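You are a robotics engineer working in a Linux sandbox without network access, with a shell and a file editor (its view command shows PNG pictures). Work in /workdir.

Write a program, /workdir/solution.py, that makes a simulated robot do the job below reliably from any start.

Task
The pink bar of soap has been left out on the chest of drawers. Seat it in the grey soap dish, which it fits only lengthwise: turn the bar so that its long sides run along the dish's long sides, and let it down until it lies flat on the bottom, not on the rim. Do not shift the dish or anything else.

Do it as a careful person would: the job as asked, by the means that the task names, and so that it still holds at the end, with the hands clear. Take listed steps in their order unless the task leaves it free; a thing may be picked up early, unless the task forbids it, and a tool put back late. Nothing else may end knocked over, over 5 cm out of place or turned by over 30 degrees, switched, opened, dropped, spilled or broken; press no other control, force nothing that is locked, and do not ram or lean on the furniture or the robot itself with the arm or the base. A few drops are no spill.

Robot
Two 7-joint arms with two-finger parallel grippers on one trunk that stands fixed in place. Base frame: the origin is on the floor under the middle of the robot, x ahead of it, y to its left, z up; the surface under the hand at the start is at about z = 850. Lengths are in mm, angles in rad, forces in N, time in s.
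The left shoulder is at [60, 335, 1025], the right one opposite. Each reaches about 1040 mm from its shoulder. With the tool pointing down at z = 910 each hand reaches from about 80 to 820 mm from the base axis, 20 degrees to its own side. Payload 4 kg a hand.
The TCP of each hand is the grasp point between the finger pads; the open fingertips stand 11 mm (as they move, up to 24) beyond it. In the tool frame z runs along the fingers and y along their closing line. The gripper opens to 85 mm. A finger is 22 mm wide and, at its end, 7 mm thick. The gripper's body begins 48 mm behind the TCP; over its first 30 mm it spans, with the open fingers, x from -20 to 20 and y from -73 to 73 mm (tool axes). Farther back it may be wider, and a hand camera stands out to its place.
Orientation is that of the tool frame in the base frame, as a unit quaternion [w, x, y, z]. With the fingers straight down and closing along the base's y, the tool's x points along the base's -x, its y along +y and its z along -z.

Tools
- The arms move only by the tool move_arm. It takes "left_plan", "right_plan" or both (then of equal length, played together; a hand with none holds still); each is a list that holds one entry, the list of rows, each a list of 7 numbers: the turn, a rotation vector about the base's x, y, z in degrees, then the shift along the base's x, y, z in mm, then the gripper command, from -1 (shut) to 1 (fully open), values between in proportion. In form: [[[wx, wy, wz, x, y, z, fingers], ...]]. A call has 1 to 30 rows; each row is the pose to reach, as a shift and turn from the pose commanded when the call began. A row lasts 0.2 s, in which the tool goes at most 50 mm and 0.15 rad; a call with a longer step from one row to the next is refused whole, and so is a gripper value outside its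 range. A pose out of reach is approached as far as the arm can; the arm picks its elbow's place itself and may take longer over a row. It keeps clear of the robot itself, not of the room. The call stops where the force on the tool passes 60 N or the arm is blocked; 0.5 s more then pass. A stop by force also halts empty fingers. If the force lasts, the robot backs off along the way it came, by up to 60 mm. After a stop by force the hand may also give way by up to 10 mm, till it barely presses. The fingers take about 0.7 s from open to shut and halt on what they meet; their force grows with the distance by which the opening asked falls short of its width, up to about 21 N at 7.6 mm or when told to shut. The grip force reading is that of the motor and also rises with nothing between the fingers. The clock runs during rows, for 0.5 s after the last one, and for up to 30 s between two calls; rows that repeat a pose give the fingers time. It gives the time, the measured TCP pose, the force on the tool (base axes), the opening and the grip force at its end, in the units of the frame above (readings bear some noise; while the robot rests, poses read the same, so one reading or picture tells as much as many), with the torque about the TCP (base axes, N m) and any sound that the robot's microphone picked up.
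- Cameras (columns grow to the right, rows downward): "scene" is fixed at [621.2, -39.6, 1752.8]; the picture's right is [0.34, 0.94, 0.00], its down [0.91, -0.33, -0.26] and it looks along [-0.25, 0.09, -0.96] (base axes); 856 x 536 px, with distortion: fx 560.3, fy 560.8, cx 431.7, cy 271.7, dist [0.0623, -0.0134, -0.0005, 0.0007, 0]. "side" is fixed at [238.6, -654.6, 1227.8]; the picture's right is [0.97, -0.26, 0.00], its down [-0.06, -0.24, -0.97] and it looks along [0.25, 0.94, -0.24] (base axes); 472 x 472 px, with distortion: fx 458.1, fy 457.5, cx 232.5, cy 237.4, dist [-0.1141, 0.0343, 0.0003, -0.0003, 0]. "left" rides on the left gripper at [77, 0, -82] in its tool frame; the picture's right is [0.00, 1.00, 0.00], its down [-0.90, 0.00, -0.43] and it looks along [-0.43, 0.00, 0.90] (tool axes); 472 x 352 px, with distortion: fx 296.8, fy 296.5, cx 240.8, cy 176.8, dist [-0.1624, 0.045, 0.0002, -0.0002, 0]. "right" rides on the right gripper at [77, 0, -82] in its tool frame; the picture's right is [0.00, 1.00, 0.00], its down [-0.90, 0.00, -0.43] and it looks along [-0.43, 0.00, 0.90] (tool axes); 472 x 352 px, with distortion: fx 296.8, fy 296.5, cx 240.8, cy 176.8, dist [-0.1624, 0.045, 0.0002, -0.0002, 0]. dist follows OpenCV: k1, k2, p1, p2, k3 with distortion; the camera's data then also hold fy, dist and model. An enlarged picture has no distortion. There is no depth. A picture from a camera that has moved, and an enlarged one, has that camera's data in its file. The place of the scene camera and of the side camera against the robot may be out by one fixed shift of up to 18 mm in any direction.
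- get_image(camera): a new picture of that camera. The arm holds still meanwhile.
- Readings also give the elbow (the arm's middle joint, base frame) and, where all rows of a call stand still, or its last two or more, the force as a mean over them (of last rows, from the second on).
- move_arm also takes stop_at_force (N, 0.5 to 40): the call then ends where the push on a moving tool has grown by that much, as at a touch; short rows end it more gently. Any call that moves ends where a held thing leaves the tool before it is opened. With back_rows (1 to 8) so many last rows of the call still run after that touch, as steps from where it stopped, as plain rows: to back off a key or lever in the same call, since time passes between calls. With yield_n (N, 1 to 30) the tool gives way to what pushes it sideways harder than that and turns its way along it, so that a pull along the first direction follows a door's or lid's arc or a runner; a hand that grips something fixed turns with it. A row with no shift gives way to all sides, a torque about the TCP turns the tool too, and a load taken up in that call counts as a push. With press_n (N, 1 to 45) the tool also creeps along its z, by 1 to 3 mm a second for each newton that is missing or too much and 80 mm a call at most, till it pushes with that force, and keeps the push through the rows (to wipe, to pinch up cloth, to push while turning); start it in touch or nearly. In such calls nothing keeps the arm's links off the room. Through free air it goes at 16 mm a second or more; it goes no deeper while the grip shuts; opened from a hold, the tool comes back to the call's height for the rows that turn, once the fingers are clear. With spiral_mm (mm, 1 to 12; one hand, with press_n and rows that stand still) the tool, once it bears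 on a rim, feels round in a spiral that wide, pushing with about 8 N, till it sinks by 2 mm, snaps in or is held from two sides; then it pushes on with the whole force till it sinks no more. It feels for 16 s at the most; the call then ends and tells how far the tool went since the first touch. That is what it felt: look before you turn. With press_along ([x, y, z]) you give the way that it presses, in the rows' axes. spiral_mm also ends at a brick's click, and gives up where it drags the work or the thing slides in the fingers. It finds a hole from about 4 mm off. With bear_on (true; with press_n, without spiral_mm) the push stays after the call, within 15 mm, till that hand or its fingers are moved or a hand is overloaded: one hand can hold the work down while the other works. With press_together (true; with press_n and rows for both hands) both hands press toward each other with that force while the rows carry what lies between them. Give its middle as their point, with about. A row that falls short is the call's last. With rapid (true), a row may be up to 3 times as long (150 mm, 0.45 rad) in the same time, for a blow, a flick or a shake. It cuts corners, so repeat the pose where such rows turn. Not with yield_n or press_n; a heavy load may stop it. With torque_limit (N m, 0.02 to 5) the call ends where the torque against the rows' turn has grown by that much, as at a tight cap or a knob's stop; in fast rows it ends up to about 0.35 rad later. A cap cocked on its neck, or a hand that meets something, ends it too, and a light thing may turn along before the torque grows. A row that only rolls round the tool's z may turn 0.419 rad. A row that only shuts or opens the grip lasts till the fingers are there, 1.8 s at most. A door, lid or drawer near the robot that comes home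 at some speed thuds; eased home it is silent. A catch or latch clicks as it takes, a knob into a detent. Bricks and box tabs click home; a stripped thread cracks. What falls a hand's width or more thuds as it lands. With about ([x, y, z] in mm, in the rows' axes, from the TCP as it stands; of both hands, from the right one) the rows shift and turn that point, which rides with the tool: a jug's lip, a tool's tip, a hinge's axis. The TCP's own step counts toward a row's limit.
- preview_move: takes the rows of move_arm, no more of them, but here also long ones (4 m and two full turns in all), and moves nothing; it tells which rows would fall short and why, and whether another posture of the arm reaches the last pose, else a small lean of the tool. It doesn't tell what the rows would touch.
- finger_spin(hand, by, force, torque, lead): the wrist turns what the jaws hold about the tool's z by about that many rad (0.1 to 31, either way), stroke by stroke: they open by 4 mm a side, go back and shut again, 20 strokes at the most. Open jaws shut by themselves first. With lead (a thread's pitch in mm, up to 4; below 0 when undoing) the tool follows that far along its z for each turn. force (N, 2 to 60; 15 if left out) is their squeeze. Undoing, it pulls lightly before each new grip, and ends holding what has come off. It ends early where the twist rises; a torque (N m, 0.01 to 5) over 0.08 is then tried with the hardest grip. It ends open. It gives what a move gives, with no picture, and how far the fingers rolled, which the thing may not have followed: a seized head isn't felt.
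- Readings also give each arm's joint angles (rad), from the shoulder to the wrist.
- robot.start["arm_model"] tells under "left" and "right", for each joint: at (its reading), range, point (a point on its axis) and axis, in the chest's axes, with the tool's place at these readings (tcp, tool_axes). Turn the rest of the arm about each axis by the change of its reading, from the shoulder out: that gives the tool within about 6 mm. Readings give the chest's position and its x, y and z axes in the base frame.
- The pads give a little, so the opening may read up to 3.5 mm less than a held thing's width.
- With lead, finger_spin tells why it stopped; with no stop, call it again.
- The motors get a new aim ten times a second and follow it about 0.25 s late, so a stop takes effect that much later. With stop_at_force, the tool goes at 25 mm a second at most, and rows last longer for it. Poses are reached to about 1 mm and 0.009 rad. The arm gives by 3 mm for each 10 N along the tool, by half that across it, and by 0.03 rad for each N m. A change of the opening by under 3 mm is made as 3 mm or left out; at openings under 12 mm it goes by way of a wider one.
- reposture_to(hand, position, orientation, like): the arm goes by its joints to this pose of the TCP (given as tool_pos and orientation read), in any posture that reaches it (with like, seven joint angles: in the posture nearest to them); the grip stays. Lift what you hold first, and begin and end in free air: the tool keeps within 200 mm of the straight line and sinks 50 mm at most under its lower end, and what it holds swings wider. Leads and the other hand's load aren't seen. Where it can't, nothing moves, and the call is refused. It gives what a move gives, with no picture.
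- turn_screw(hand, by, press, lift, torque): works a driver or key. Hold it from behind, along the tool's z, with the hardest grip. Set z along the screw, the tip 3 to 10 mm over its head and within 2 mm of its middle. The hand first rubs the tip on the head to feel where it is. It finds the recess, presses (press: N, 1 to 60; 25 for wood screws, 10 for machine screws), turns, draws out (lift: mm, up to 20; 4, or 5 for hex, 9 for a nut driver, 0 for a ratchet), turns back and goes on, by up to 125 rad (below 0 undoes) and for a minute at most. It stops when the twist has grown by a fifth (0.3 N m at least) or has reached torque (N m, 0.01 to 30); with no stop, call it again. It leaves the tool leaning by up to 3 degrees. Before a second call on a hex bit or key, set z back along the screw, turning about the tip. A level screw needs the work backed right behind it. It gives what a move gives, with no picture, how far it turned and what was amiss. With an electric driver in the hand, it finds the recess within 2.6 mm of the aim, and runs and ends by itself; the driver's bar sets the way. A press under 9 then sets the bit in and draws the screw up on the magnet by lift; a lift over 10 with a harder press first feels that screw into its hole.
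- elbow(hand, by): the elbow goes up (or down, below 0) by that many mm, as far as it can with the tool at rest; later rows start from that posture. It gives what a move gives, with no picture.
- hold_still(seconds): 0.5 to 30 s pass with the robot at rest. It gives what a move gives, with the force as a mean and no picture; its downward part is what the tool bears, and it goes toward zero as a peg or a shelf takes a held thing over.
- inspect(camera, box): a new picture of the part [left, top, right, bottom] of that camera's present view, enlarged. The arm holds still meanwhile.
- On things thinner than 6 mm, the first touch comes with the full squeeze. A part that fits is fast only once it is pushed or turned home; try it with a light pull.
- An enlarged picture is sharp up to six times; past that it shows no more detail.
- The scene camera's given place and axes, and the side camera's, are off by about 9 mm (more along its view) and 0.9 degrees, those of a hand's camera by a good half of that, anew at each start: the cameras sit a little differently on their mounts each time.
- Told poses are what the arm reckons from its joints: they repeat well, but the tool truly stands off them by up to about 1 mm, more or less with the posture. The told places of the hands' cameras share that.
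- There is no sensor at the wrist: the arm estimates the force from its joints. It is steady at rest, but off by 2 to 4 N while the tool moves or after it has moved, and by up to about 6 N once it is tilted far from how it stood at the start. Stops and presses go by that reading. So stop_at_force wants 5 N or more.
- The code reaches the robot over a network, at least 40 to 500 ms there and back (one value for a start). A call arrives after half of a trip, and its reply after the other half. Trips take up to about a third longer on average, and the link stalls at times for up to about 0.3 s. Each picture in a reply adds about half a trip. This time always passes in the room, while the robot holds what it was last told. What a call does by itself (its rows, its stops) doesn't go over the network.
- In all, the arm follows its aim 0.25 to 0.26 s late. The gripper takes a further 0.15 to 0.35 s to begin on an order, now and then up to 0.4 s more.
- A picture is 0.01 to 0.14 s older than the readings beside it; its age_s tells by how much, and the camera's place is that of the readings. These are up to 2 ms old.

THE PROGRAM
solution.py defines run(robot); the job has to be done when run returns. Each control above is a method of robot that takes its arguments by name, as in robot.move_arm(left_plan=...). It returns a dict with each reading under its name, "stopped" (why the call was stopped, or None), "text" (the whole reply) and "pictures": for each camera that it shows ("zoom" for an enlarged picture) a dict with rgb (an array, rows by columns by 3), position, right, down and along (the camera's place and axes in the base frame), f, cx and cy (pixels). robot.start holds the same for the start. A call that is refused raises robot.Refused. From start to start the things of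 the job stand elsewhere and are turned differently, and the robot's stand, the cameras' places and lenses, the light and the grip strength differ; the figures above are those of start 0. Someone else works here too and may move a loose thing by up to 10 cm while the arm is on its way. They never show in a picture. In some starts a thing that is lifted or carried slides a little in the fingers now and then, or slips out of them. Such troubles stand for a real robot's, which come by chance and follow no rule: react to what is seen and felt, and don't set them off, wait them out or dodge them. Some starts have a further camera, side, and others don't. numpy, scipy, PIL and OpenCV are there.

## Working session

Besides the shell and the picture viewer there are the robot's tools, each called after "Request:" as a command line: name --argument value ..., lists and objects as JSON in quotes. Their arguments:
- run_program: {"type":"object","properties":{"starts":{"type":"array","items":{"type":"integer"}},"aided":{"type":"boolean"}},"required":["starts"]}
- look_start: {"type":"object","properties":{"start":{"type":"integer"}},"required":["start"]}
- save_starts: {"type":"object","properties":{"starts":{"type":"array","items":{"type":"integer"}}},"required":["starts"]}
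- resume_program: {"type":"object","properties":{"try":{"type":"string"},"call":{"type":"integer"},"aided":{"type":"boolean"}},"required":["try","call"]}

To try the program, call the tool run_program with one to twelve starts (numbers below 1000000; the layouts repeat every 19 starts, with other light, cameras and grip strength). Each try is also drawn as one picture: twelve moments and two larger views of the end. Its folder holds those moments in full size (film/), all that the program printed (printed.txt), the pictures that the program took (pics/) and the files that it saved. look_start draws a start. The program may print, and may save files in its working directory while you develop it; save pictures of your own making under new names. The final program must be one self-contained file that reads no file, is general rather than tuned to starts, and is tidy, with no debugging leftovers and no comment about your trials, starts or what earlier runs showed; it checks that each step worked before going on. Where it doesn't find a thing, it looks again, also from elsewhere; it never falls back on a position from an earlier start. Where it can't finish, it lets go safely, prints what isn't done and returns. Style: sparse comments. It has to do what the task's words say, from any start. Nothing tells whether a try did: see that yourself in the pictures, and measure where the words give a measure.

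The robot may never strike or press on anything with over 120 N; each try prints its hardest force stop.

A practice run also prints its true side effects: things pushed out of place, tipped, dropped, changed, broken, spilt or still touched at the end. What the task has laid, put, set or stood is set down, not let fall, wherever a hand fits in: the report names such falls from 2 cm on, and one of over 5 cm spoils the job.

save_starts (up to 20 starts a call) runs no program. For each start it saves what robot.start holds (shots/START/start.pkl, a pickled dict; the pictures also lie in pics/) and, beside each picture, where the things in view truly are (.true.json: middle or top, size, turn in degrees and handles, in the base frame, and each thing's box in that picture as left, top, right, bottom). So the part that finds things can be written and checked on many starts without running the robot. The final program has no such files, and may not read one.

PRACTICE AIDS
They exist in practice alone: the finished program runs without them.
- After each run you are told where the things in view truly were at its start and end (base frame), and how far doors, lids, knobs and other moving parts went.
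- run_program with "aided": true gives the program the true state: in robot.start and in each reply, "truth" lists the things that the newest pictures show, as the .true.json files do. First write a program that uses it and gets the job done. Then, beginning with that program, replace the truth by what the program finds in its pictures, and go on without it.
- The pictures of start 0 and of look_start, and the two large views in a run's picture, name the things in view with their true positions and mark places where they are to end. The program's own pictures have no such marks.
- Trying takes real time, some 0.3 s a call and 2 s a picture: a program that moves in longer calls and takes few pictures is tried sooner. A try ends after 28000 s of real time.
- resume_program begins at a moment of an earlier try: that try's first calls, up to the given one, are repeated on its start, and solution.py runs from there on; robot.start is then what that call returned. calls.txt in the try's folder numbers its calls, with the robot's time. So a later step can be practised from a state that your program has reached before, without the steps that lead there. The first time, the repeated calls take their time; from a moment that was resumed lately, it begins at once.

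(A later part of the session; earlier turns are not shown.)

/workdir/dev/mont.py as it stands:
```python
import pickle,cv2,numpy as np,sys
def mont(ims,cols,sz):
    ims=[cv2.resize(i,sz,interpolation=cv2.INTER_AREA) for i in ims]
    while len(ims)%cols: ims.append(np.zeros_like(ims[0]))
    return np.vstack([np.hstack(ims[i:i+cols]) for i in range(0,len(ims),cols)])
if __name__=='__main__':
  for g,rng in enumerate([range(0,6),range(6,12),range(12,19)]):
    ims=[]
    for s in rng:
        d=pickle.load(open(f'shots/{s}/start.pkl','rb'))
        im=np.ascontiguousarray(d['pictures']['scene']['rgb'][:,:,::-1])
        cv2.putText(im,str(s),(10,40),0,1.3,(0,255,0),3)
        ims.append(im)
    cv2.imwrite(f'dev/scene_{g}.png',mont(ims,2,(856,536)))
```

View /workdir/dev/scene_0.png

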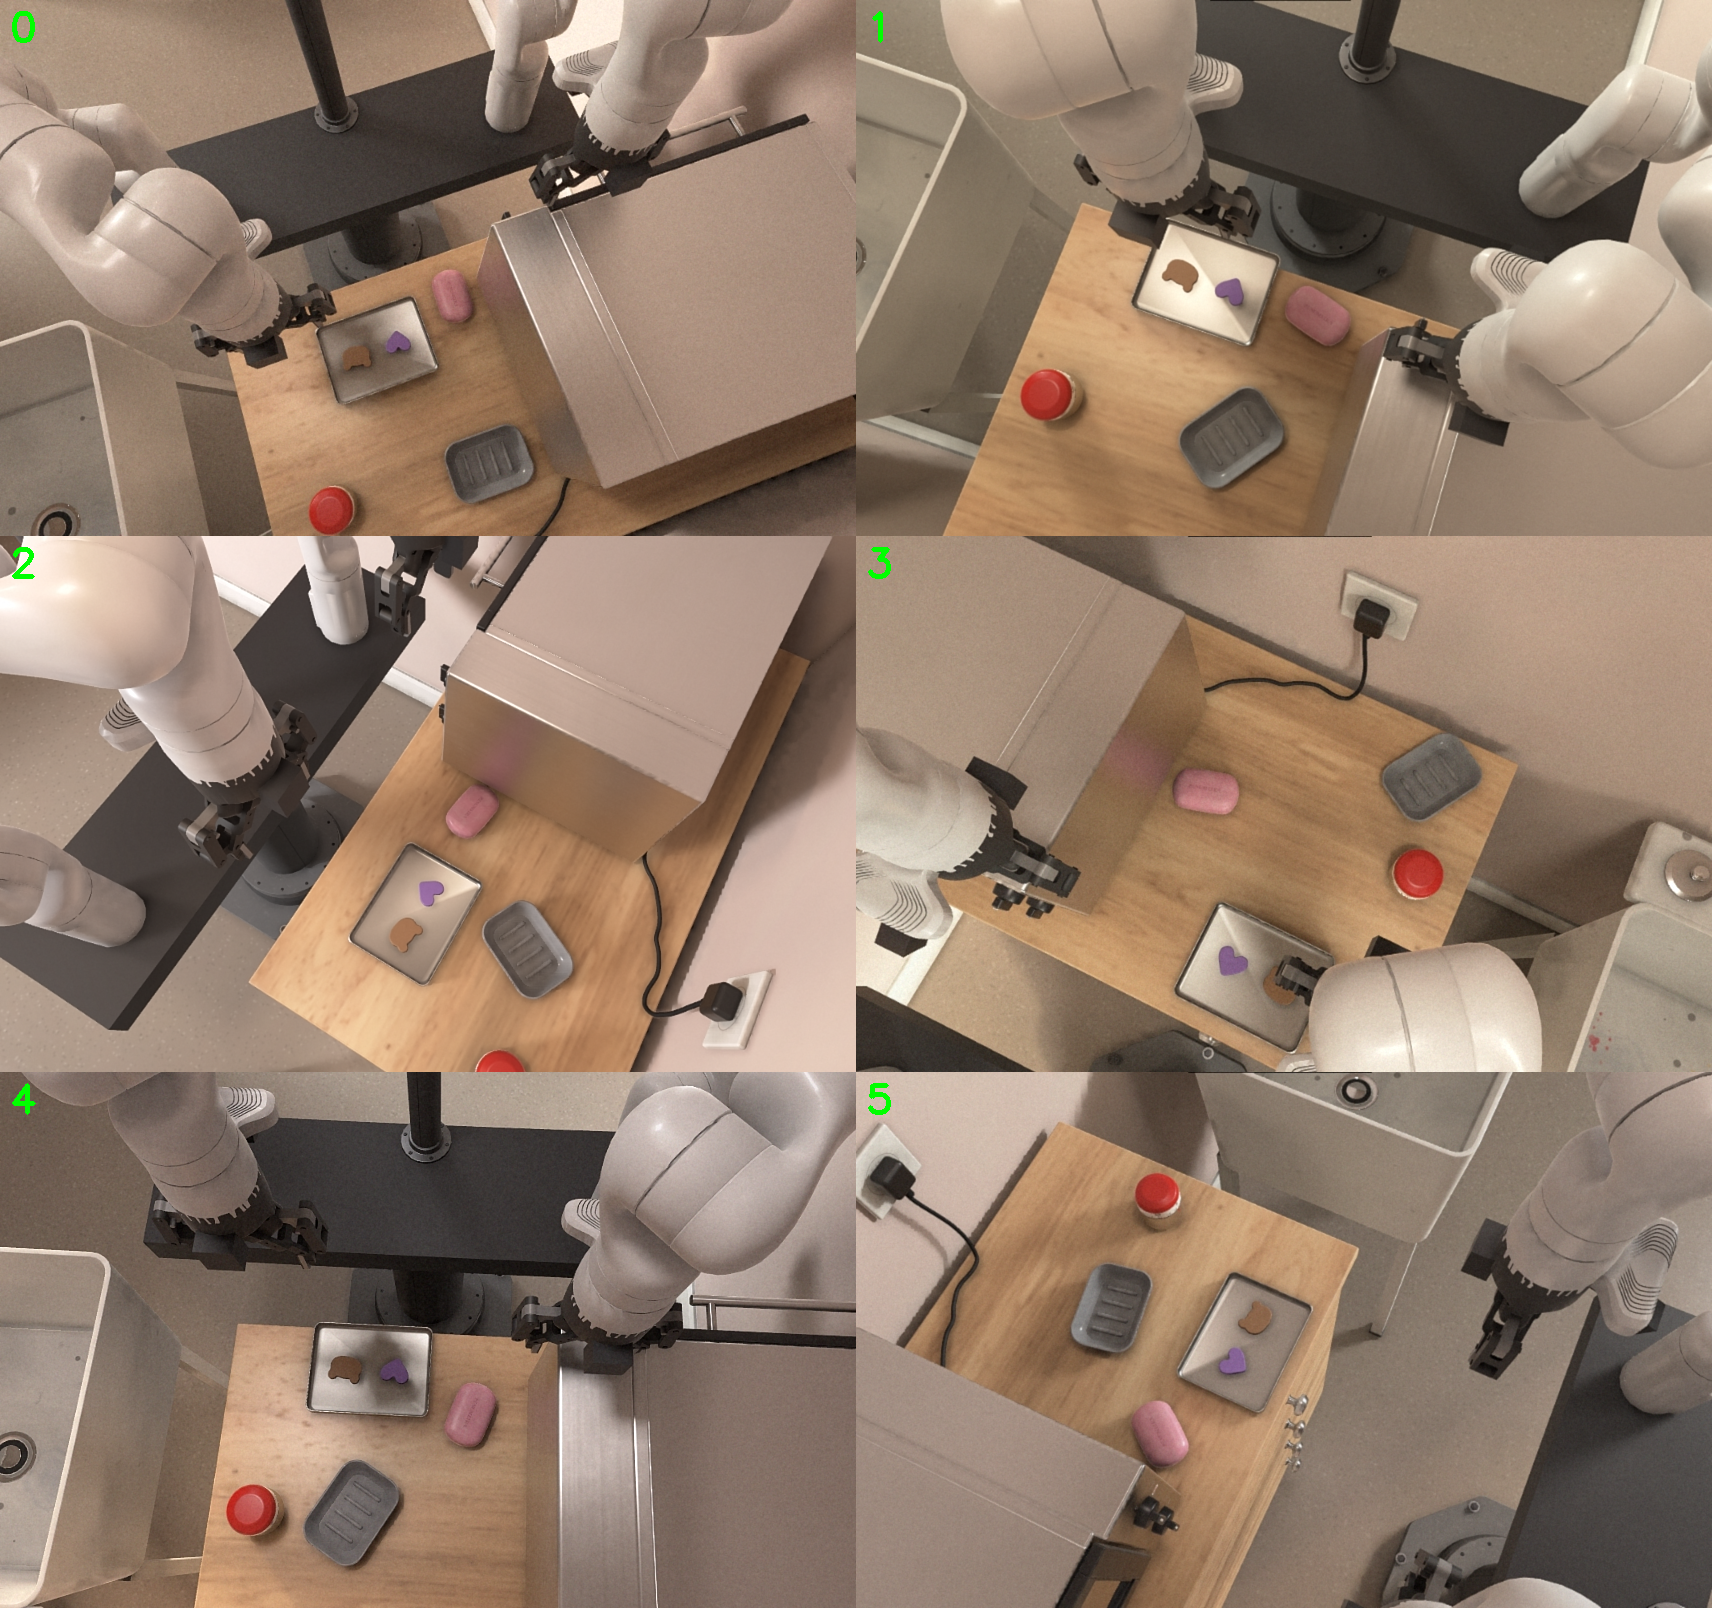

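View /workdir/dev/scene_1.png

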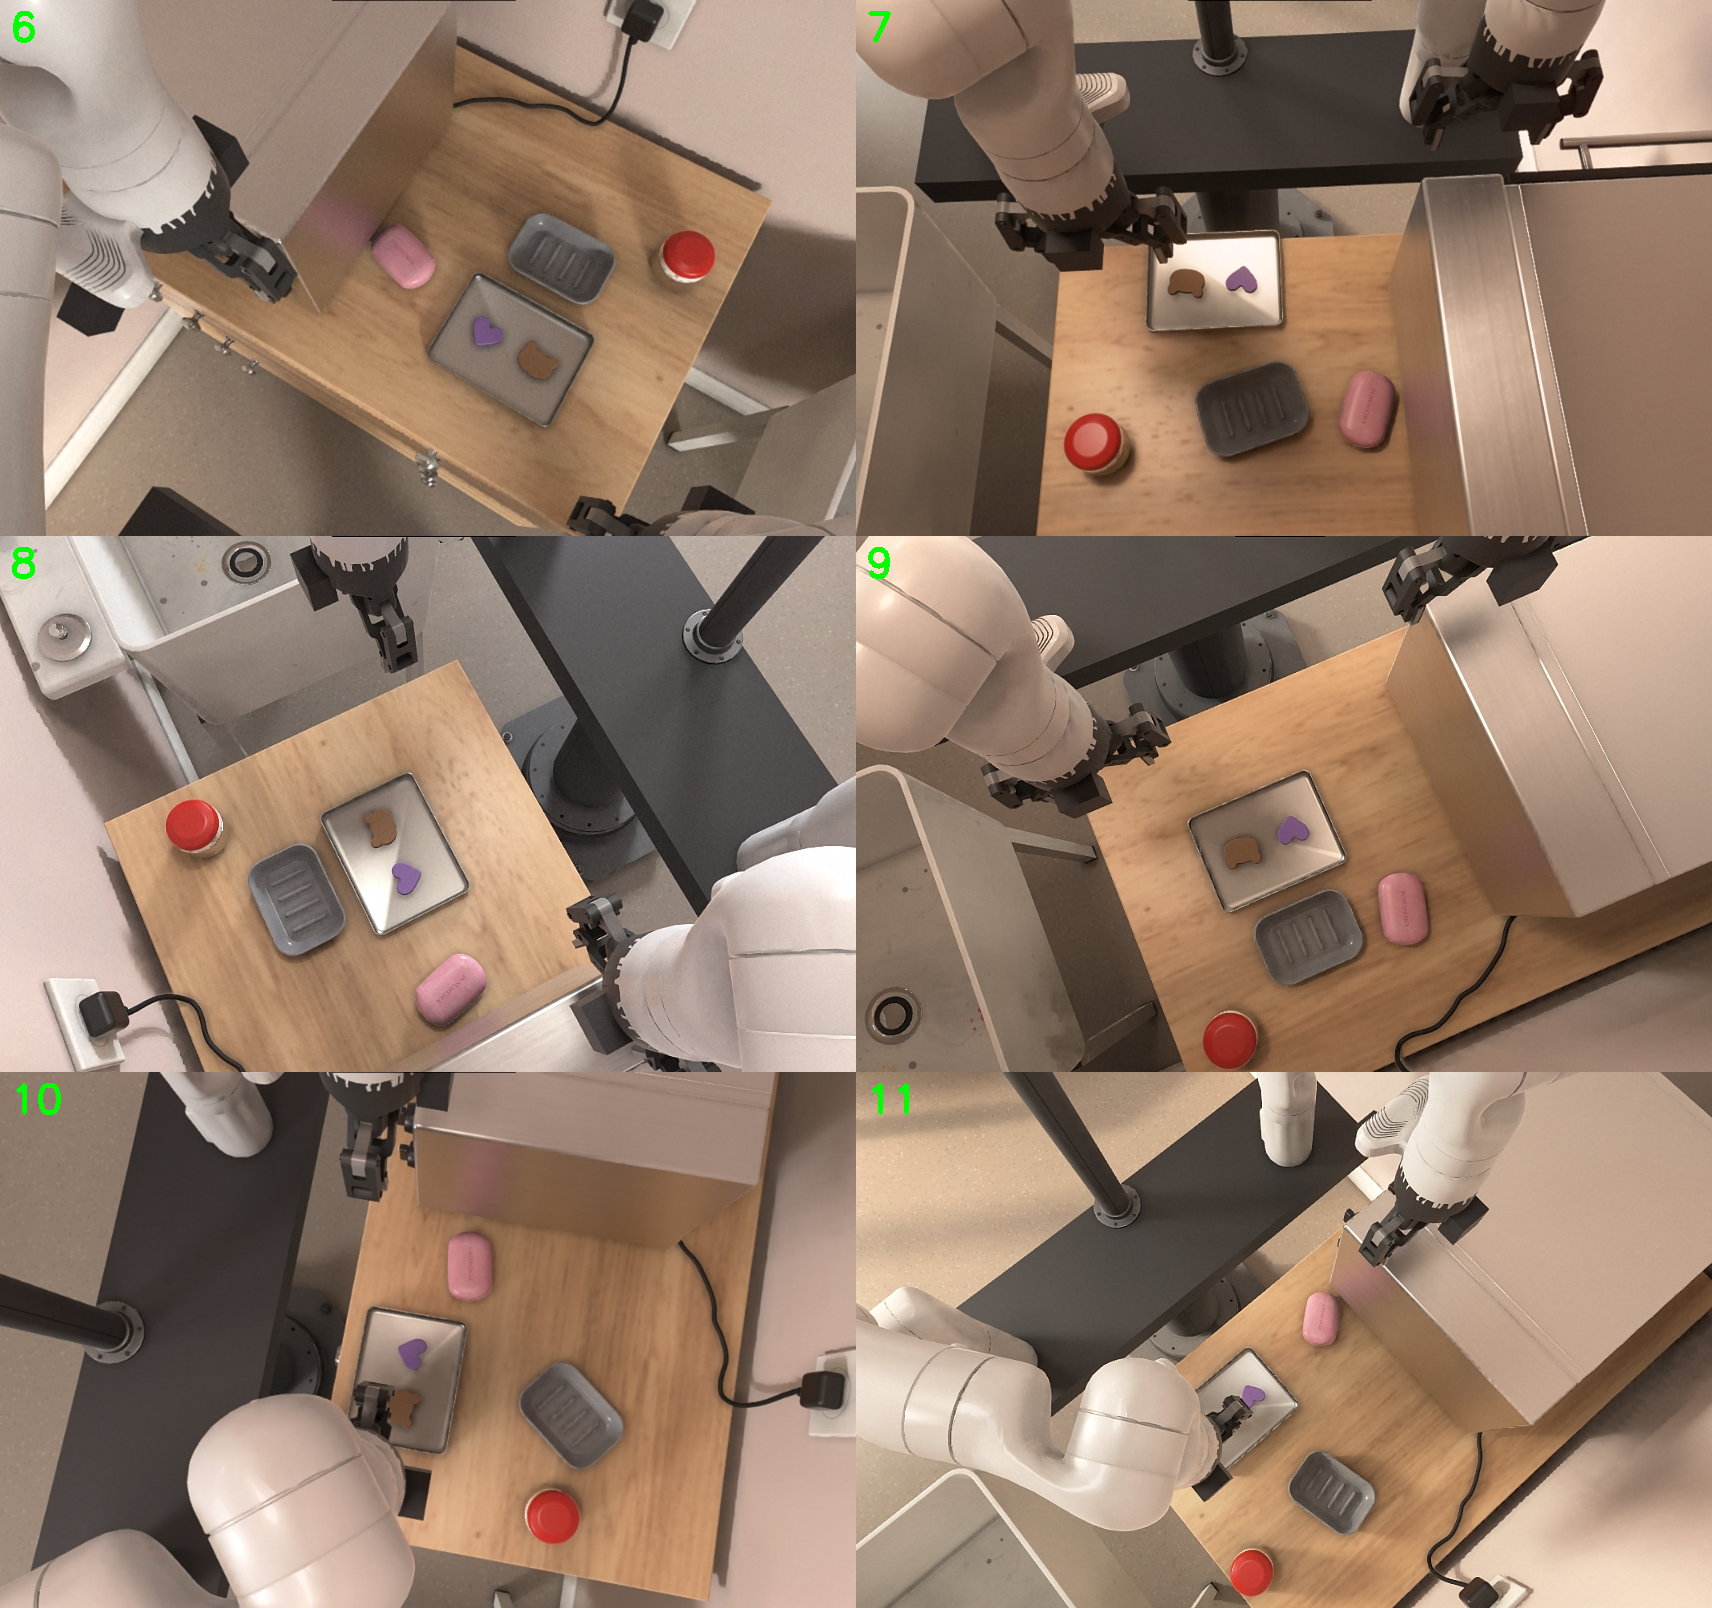

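View /workdir/dev/scene_2.png

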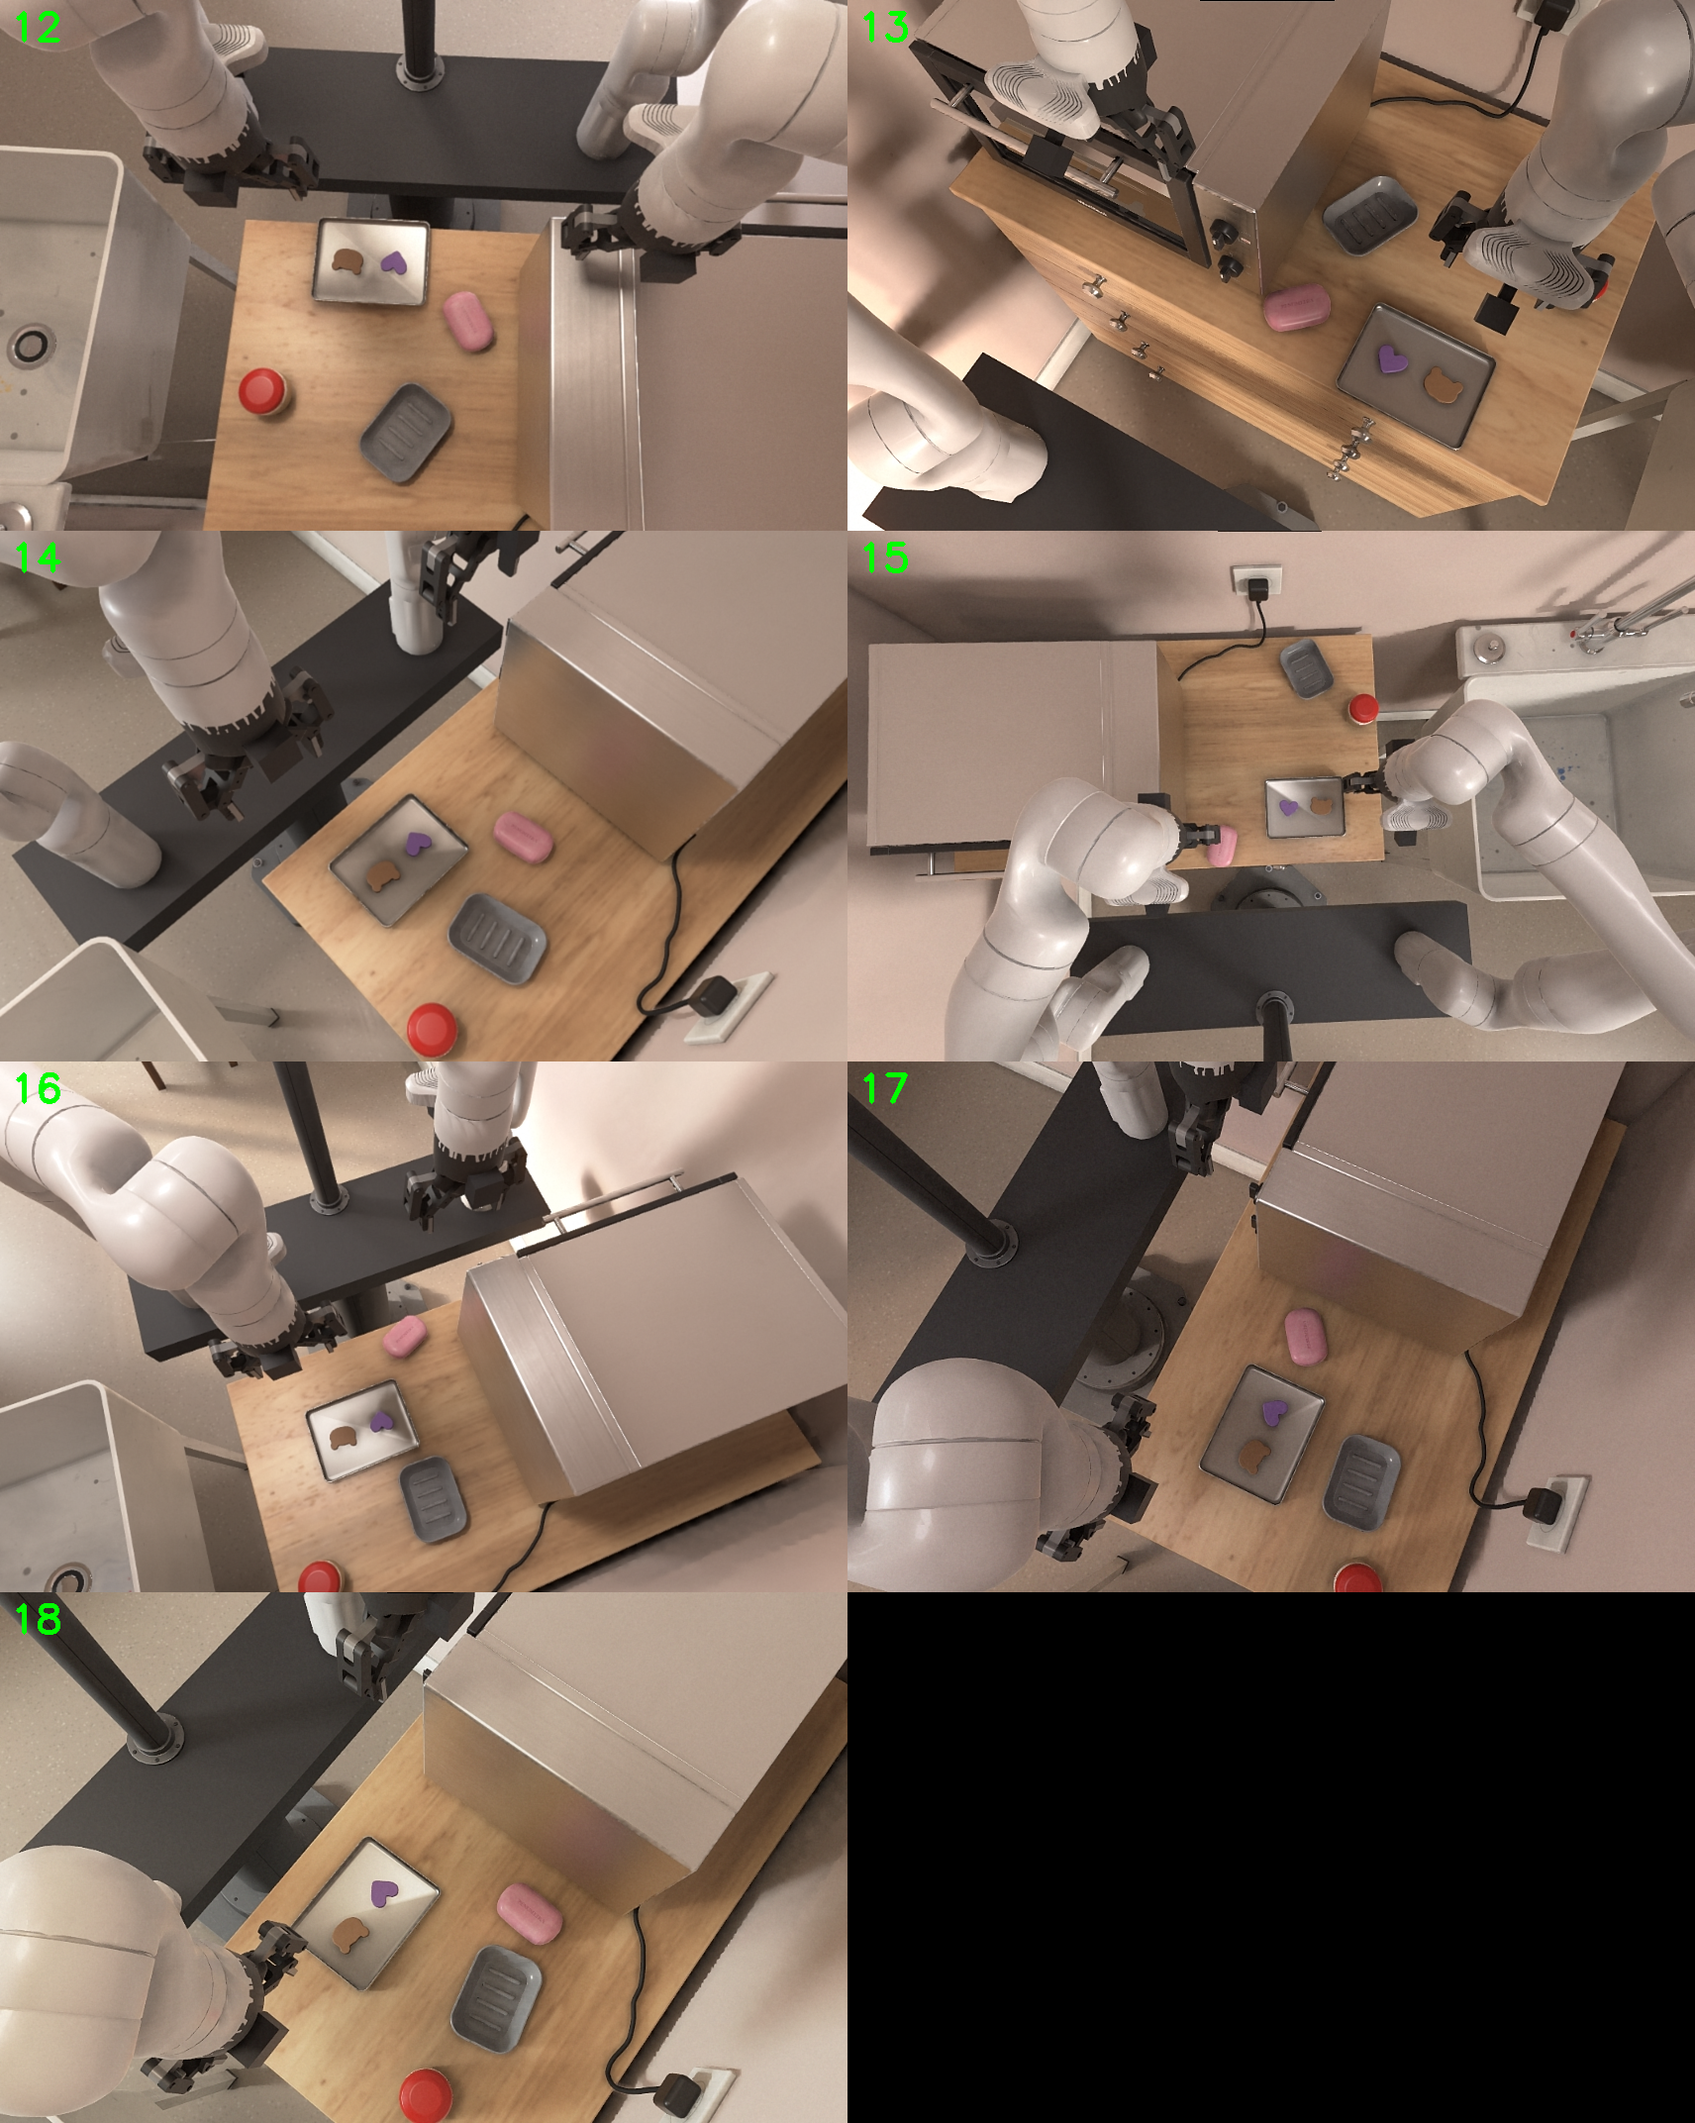

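```bash
cd /workdir; cat > dev/tab.py <<'E'
import pickle,json,glob,sys
def truth(s):
    T={}
    for f in glob.glob(f'shots/{s}/pics/*.true.json'):
        for t in json.load(open(f))['things']: T.setdefault(t['name'],t)
    return T
if __name__=='__main__':
  for s in map(int,sys.argv[1:]):
    d=pickle.load(open(f'shots/{s}/start.pkl','rb'))
    T=truth(s)
    a=T.get('bar of soap');b=T.get('soap dish')
    f=lambda t: (t['centre'],t['size'],t['yaw']) if t else None
    print(s,'soap',f(a),'dish',f(b),'L',d['left_tool_pos'],'R',d['right_tool_pos'],list(d['pictures']), d['chest position'])
E
python3 dev/tab.py $(seq 0 18); python3 - <<'E'
import sys; sys.path.insert(0,'dev')
from tab import truth
for s in (1,2,3):
    print(s,[(k,v['centre'],v.get('size')) for k,v in truth(s).items()])
print(set(k for s in range(19) for k in truth(s)))
E
```

```text
0 soap ([411.0, 73.0, 865.0], [87.0, 57.0, 30.0], -3.0) dish ([670.0, 33.0, 862.0], [125.0, 90.0, 24.0], -91.0) L [393.4, 237.9, 1137.1] R [429.7, -163.7, 1092.7] ['scene', 'right', 'left', 'side'] [-0.0, -0.0, 1024.8]
1 soap ([376.0, 55.0, 865.0], [87.0, 57.0, 30.0], 75.0) dish ([557.0, 0.0, 862.0], [125.0, 90.0, 24.0], 143.0) L [419.5, 187.8, 1142.8] R [364.1, -94.3, 1173.0] ['scene', 'right', 'left', 'side'] [-0.0, 0.1, 1025.0]
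2 soap ([477.0, 73.0, 865.0], [87.0, 57.0, 30.0], -100.0) dish ([641.0, -68.0, 862.0], [125.0, 90.0, 24.0], 154.0) L [344.4, 151.6, 1182.0] R [348.8, -141.1, 1186.9] ['scene', 'right', 'left', 'side'] [0.0, -0.1, 1024.9]
3 soap ([605.0, 115.0, 865.0], [87.0, 57.0, 30.0], -74.0) dish ([753.0, -148.0, 862.0], [125.0, 90.0, 24.0], 149.0) L [421.9, 183.5, 1143.8] R [435.3, -147.8, 1120.1] ['scene', 'right', 'left', 'side'] [0.1, -0.2, 1024.7]
4 soap ([449.0, 93.0, 865.0], [87.0, 57.0, 30.0], -20.0) dish ([586.0, -57.0, 862.0], [125.0, 90.0, 24.0], -31.0) L [418.4, 191.9, 1123.5] R [351.5, -133.7, 1155.2] ['scene', 'right', 'left', 'side'] [-0.1, 0.1, 1024.8]
5 soap ([657.0, 64.0, 865.0], [87.0, 57.0, 30.0], -36.0) dish ([798.0, -62.0, 862.0], [125.0, 90.0, 24.0], 101.0) L [336.7, 168.3, 1174.1] R [351.1, -135.3, 1161.0] ['scene', 'right', 'left', 'side'] [-0.2, -0.0, 1024.7]
6 soap ([562.0, 324.0, 865.0], [87.0, 57.0, 30.0], 73.0) dish ([660.0, 150.0, 862.0], [125.0, 90.0, 24.0], 90.0) L [395.1, 373.8, 1187.9] R [374.5, -31.3, 1090.5] ['scene', 'right', 'left', 'side'] [0.0, -0.1, 1025.0]
7 soap ([561.0, 178.0, 865.0], [87.0, 57.0, 30.0], -20.0) dish ([555.0, 44.0, 862.0], [125.0, 90.0, 24.0], 106.0) L [367.4, 276.2, 1138.5] R [454.7, -67.9, 1106.5] ['scene', 'right', 'left', 'side'] [0.0, 0.0, 1024.8]
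8 soap ([537.0, 277.0, 865.0], [87.0, 57.0, 30.0], 14.0) dish ([653.0, 100.0, 862.0], [125.0, 90.0, 24.0], 90.0) L [428.8, 334.4, 1139.9] R [456.1, -59.9, 1115.9] ['scene', 'right', 'left', 'side'] [-0.1, 0.0, 1024.9]
9 soap ([667.0, 71.0, 865.0], [87.0, 57.0, 30.0], -17.0) dish ([652.0, -50.0, 862.0], [125.0, 90.0, 24.0], 90.0) L [419.8, 187.7, 1157.5] R [428.9, -168.0, 1099.7] ['scene', 'right', 'left', 'side'] [0.0, -0.1, 1024.8]
10 soap ([424.0, 156.0, 865.0], [87.0, 57.0, 30.0], 100.0) dish ([578.0, -8.0, 862.0], [125.0, 90.0, 24.0], 142.0) L [330.2, 180.5, 1195.1] R [362.6, -97.9, 1139.8] ['scene', 'right', 'left', 'side'] [0.0, -0.1, 1024.7]
11 soap ([381.0, 122.0, 865.0], [87.0, 57.0, 30.0], 130.0) dish ([595.0, -48.0, 862.0], [125.0, 90.0, 24.0], 14.0) L [411.8, 204.8, 1165.4] R [439.3, -136.6, 1102.1] ['scene', 'right', 'left', 'side'] [0.0, -0.0, 1024.8]
12 soap ([424.0, 98.0, 865.0], [87.0, 57.0, 30.0], -149.0) dish ([582.0, 16.0, 862.0], [125.0, 90.0, 24.0], 144.0) L [392.6, 238.9, 1154.9] R [349.0, -140.9, 1168.9] ['scene', 'right', 'left', 'side'] [-0.0, -0.0, 1024.9]
13 soap ([403.0, 73.0, 865.0], [87.0, 57.0, 30.0], -49.0) dish ([567.0, 46.0, 862.0], [125.0, 90.0, 24.0], -27.0) L [383.7, 254.0, 1143.3] R [445.3, -114.5, 1108.3] ['scene', 'right', 'left', 'side'] [-0.2, 0.2, 1024.9]
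14 soap ([506.0, 113.0, 865.0], [87.0, 57.0, 30.0], 10.0) dish ([578.0, -22.0, 862.0], [125.0, 90.0, 24.0], -167.0) L [337.6, 166.7, 1195.1] R [354.2, -126.8, 1189.7] ['scene', 'right', 'left', 'side'] [0.0, 0.0, 1024.7]
15 soap ([326.0, 98.0, 865.0], [87.0, 57.0, 30.0], 165.0) dish ([698.0, -99.0, 862.0], [125.0, 90.0, 24.0], 25.0) L [348.1, 141.7, 1170.7] R [417.4, -193.8, 1092.4] ['scene', 'right', 'left', 'side'] [0.0, 0.2, 1024.9]
16 soap ([370.0, 29.0, 865.0], [87.0, 57.0, 30.0], 114.0) dish ([648.0, -30.0, 862.0], [125.0, 90.0, 24.0], 177.0) L [354.5, 123.3, 1195.1] R [438.8, -137.5, 1136.8] ['scene', 'right', 'left', 'side'] [-0.0, -0.0, 1024.9]
17 soap ([505.0, 55.0, 865.0], [87.0, 57.0, 30.0], 125.0) dish ([663.0, -103.0, 862.0], [125.0, 90.0, 24.0], 94.0) L [348.5, 142.1, 1195.1] R [408.7, -211.7, 1162.6] ['scene', 'right', 'left', 'side'] [-0.1, -0.1, 1024.7]
18 soap ([572.0, 102.0, 865.0], [87.0, 57.0, 30.0], -4.0) dish ([601.0, -12.0, 862.0], [125.0, 90.0, 24.0], 103.0) L [345.1, 148.9, 1194.6] R [424.7, -176.2, 1131.7] ['scene', 'right', 'left', 'side'] [-0.0, 0.1, 1025.0]
1 [('bar of soap', [376.0, 55.0, 865.0], [87.0, 57.0, 30.0]), ('soap dish', [557.0, 0.0, 862.0], [125.0, 90.0, 24.0]), ('mini oven temperature dial', [383.0, 158.0, 1042.0], None), ('mini oven timer dial', [383.0, 158.0, 944.0], None), ('mini oven door', [397.0, 379.0, 993.0], None), ('polymer clay heart', [379.0, -65.0, 857.0], [40.0, 34.0, 6.0]), ('polymer clay bear', [381.0, -135.0, 857.0], [45.0, 37.0, 6.0]), ('small baking tin', [380.0, -100.0, 857.0], [170.0, 130.0, 14.0]), ('dial', [580.0, -230.0, 898.0], None), ('kitchen timer', [580.0, -230.0, 867.0], [62.0, 62.0, 34.0]), ('top chest drawer', [510.0, 150.0, 721.0], None)]
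2 [('bar of soap', [477.0, 73.0, 865.0], [87.0, 57.0, 30.0]), ('soap dish', [641.0, -68.0, 862.0], [125.0, 90.0, 24.0]), ('mini oven temperature dial', [383.0, 158.0, 1042.0], None), ('mini oven timer dial', [383.0, 158.0, 944.0], None), ('mini oven door', [397.0, 379.0, 993.0], None), ('polymer clay bear', [483.0, -135.0, 857.0], [45.0, 37.0, 6.0]), ('small baking tin', [482.0, -100.0, 857.0], [170.0, 130.0, 14.0]), ('polymer clay heart', [481.0, -65.0, 857.0], [40.0, 34.0, 6.0])]
3 [('bar of soap', [605.0, 115.0, 865.0], [87.0, 57.0, 30.0]), ('soap dish', [753.0, -148.0, 862.0], [125.0, 90.0, 24.0]), ('mini oven temperature dial', [383.0, 209.0, 1042.0], None), ('mini oven timer dial', [383.0, 209.0, 944.0], None), ('polymer clay bear', [421.0, -85.0, 857.0], [45.0, 37.0, 6.0]), ('small baking tin', [420.0, -50.0, 857.0], [170.0, 130.0, 14.0]), ('mini oven door', [397.0, 429.0, 993.0], None), ('dial', [620.0, -180.0, 898.0], None), ('polymer clay heart', [419.0, -15.0, 857.0], [40.0, 34.0, 6.0]), ('kitchen timer', [620.0, -180.0, 867.0], [62.0, 62.0, 34.0]), ('mini oven plug', [838.0, 0.0, 1050.0], [36.0, 40.0, 43.0]), ('top chest drawer', [510.0, 200.0, 721.0], None)]
{'soap dish', 'bar of soap', 'mini oven temperature dial', 'top chest drawer', 'polymer clay bear', 'kitchen timer', 'dial', 'mini oven timer dial', 'mini oven cord', 'mini oven door', 'polymer clay heart', 'small baking tin', 'mini oven plug'}
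```

```bash
cd /workdir; python3 - <<'E'
import sys; sys.path.insert(0,'dev')
from tab import truth
for s in range(19):
    T=truth(s)
    d=T.get('mini oven temperature dial') or T.get('mini oven timer dial')
    g=lambda n: T[n]['centre'][:2] if n in T else None
    a=T['bar of soap'];b=T['soap dish']
    print(s,'dial',d['centre'],d['axis'],'soap rel',a['centre'][0]-d['centre'][0],a['centre'][1]-d['centre'][1],a['yaw'],'dish rel',b['centre'][0]-d['centre'][0],b['centre'][1]-d['centre'][1],b['yaw'],'tin',g('small baking tin'),'timer',g('kitchen timer'),'plug',g('mini oven plug'),g('top chest drawer'))
E
python3 - <<'E'
import sys,pickle,cv2,numpy as np
sys.path.insert(0,'/workdir/dev')
from mont import mont
ims=[]
for s in range(19):
    d=pickle.load(open(f'/workdir/shots/{s}/start.pkl','rb'))
    im=np.ascontiguousarray(d['pictures']['right']['rgb'][:,:,::-1])
    cv2.putText(im,str(s),(10,40),0,1.3,(0,255,0),3)
    ims.append(im)
cv2.imwrite('/workdir/dev/right.png',mont(ims,4,(472,352)))
E
```

```text
0 dial [383.0, 158.0, 1042.0] [1.0, 0.0, 0.0] soap rel 28.0 -85.0 -3.0 dish rel 287.0 -125.0 -91.0 tin [450.0, -71.0] timer [650.0, -201.0] plug [838.0, -50.0] [510.0, 150.0]
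1 dial [383.0, 158.0, 1042.0] [1.0, 0.0, 0.0] soap rel -7.0 -103.0 75.0 dish rel 174.0 -158.0 143.0 tin [380.0, -100.0] timer [580.0, -230.0] plug None [510.0, 150.0]
2 dial [383.0, 158.0, 1042.0] [1.0, 0.0, 0.0] soap rel 94.0 -85.0 -100.0 dish rel 258.0 -226.0 154.0 tin [482.0, -100.0] timer None plug None None
3 dial [383.0, 209.0, 1042.0] [1.0, 0.0, 0.0] soap rel 222.0 -94.0 -74.0 dish rel 370.0 -357.0 149.0 tin [420.0, -50.0] timer [620.0, -180.0] plug [838.0, 0.0] [510.0, 200.0]
4 dial [383.0, 208.0, 1042.0] [1.0, 0.0, 0.0] soap rel 66.0 -115.0 -20.0 dish rel 203.0 -265.0 -31.0 tin [391.0, -50.0] timer [591.0, -180.0] plug None [510.0, 200.0]
5 dial [583.0, 159.0, 1042.0] [1.0, 0.0, 0.0] soap rel 74.0 -95.0 -36.0 dish rel 215.0 -221.0 101.0 tin [614.0, -100.0] timer None plug None None
6 dial [433.0, 409.0, 1042.0] [1.0, 0.0, 0.0] soap rel 129.0 -85.0 73.0 dish rel 227.0 -259.0 90.0 tin [530.0, 150.0] timer [730.0, 20.0] plug None None
7 dial [383.0, 259.0, 1042.0] [1.0, 0.0, 0.0] soap rel 178.0 -81.0 -20.0 dish rel 172.0 -215.0 106.0 tin [389.0, 0.0] timer [589.0, -130.0] plug None [510.0, 250.0]
8 dial [382.0, 359.0, 1042.0] [1.0, 0.0, 0.0] soap rel 155.0 -82.0 14.0 dish rel 271.0 -259.0 90.0 tin [523.0, 100.0] timer [723.0, -30.0] plug [838.0, 150.0] [510.0, 350.0]
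9 dial [383.0, 209.0, 1042.0] [1.0, 0.0, 0.0] soap rel 284.0 -138.0 -17.0 dish rel 269.0 -259.0 90.0 tin [522.0, -50.0] timer [722.0, -180.0] plug [838.0, 0.0] [510.0, 200.0]
10 dial [333.0, 259.0, 1042.0] [1.0, 0.0, 0.0] soap rel 91.0 -103.0 100.0 dish rel 245.0 -267.0 142.0 tin [370.0, 0.0] timer [570.0, -130.0] plug None None
11 dial [333.0, 209.0, 1042.0] [1.0, 0.0, 0.0] soap rel 48.0 -87.0 130.0 dish rel 262.0 -257.0 14.0 tin [400.0, -80.0] timer [600.0, -210.0] plug [788.0, 0.0] [460.0, 200.0]
12 dial [333.0, 209.0, 1042.0] [1.0, 0.0, 0.0] soap rel 91.0 -111.0 -149.0 dish rel 249.0 -193.0 144.0 tin [339.0, -50.0] timer [539.0, -180.0] plug None [460.0, 200.0]
13 dial [383.0, 158.0, 1042.0] [1.0, 0.0, 0.0] soap rel 20.0 -85.0 -49.0 dish rel 184.0 -112.0 -27.0 tin [398.0, -100.0] timer [598.0, -230.0] plug [838.0, -50.0] None
14 dial [333.0, 258.0, 1042.0] [1.0, 0.0, 0.0] soap rel 173.0 -145.0 10.0 dish rel 245.0 -280.0 -167.0 tin [400.0, -36.0] timer [600.0, -166.0] plug None None
15 dial [333.0, 208.0, 1042.0] [1.0, 0.0, 0.0] soap rel -7.0 -110.0 165.0 dish rel 365.0 -307.0 25.0 tin [400.0, -82.0] timer [600.0, -212.0] plug [788.0, 0.0] None
16 dial [383.0, 158.0, 1042.0] [1.0, 0.0, 0.0] soap rel -13.0 -129.0 114.0 dish rel 265.0 -188.0 177.0 tin [498.0, -100.0] timer [698.0, -230.0] plug [838.0, -50.0] None
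17 dial [383.0, 159.0, 1042.0] [1.0, 0.0, 0.0] soap rel 122.0 -104.0 125.0 dish rel 280.0 -262.0 94.0 tin [508.0, -100.0] timer [708.0, -230.0] plug None None
18 dial [333.0, 209.0, 1042.0] [1.0, 0.0, 0.0] soap rel 239.0 -107.0 -4.0 dish rel 268.0 -221.0 103.0 tin [400.0, -26.0] timer [600.0, -156.0] plug [788.0, 0.0] None
```

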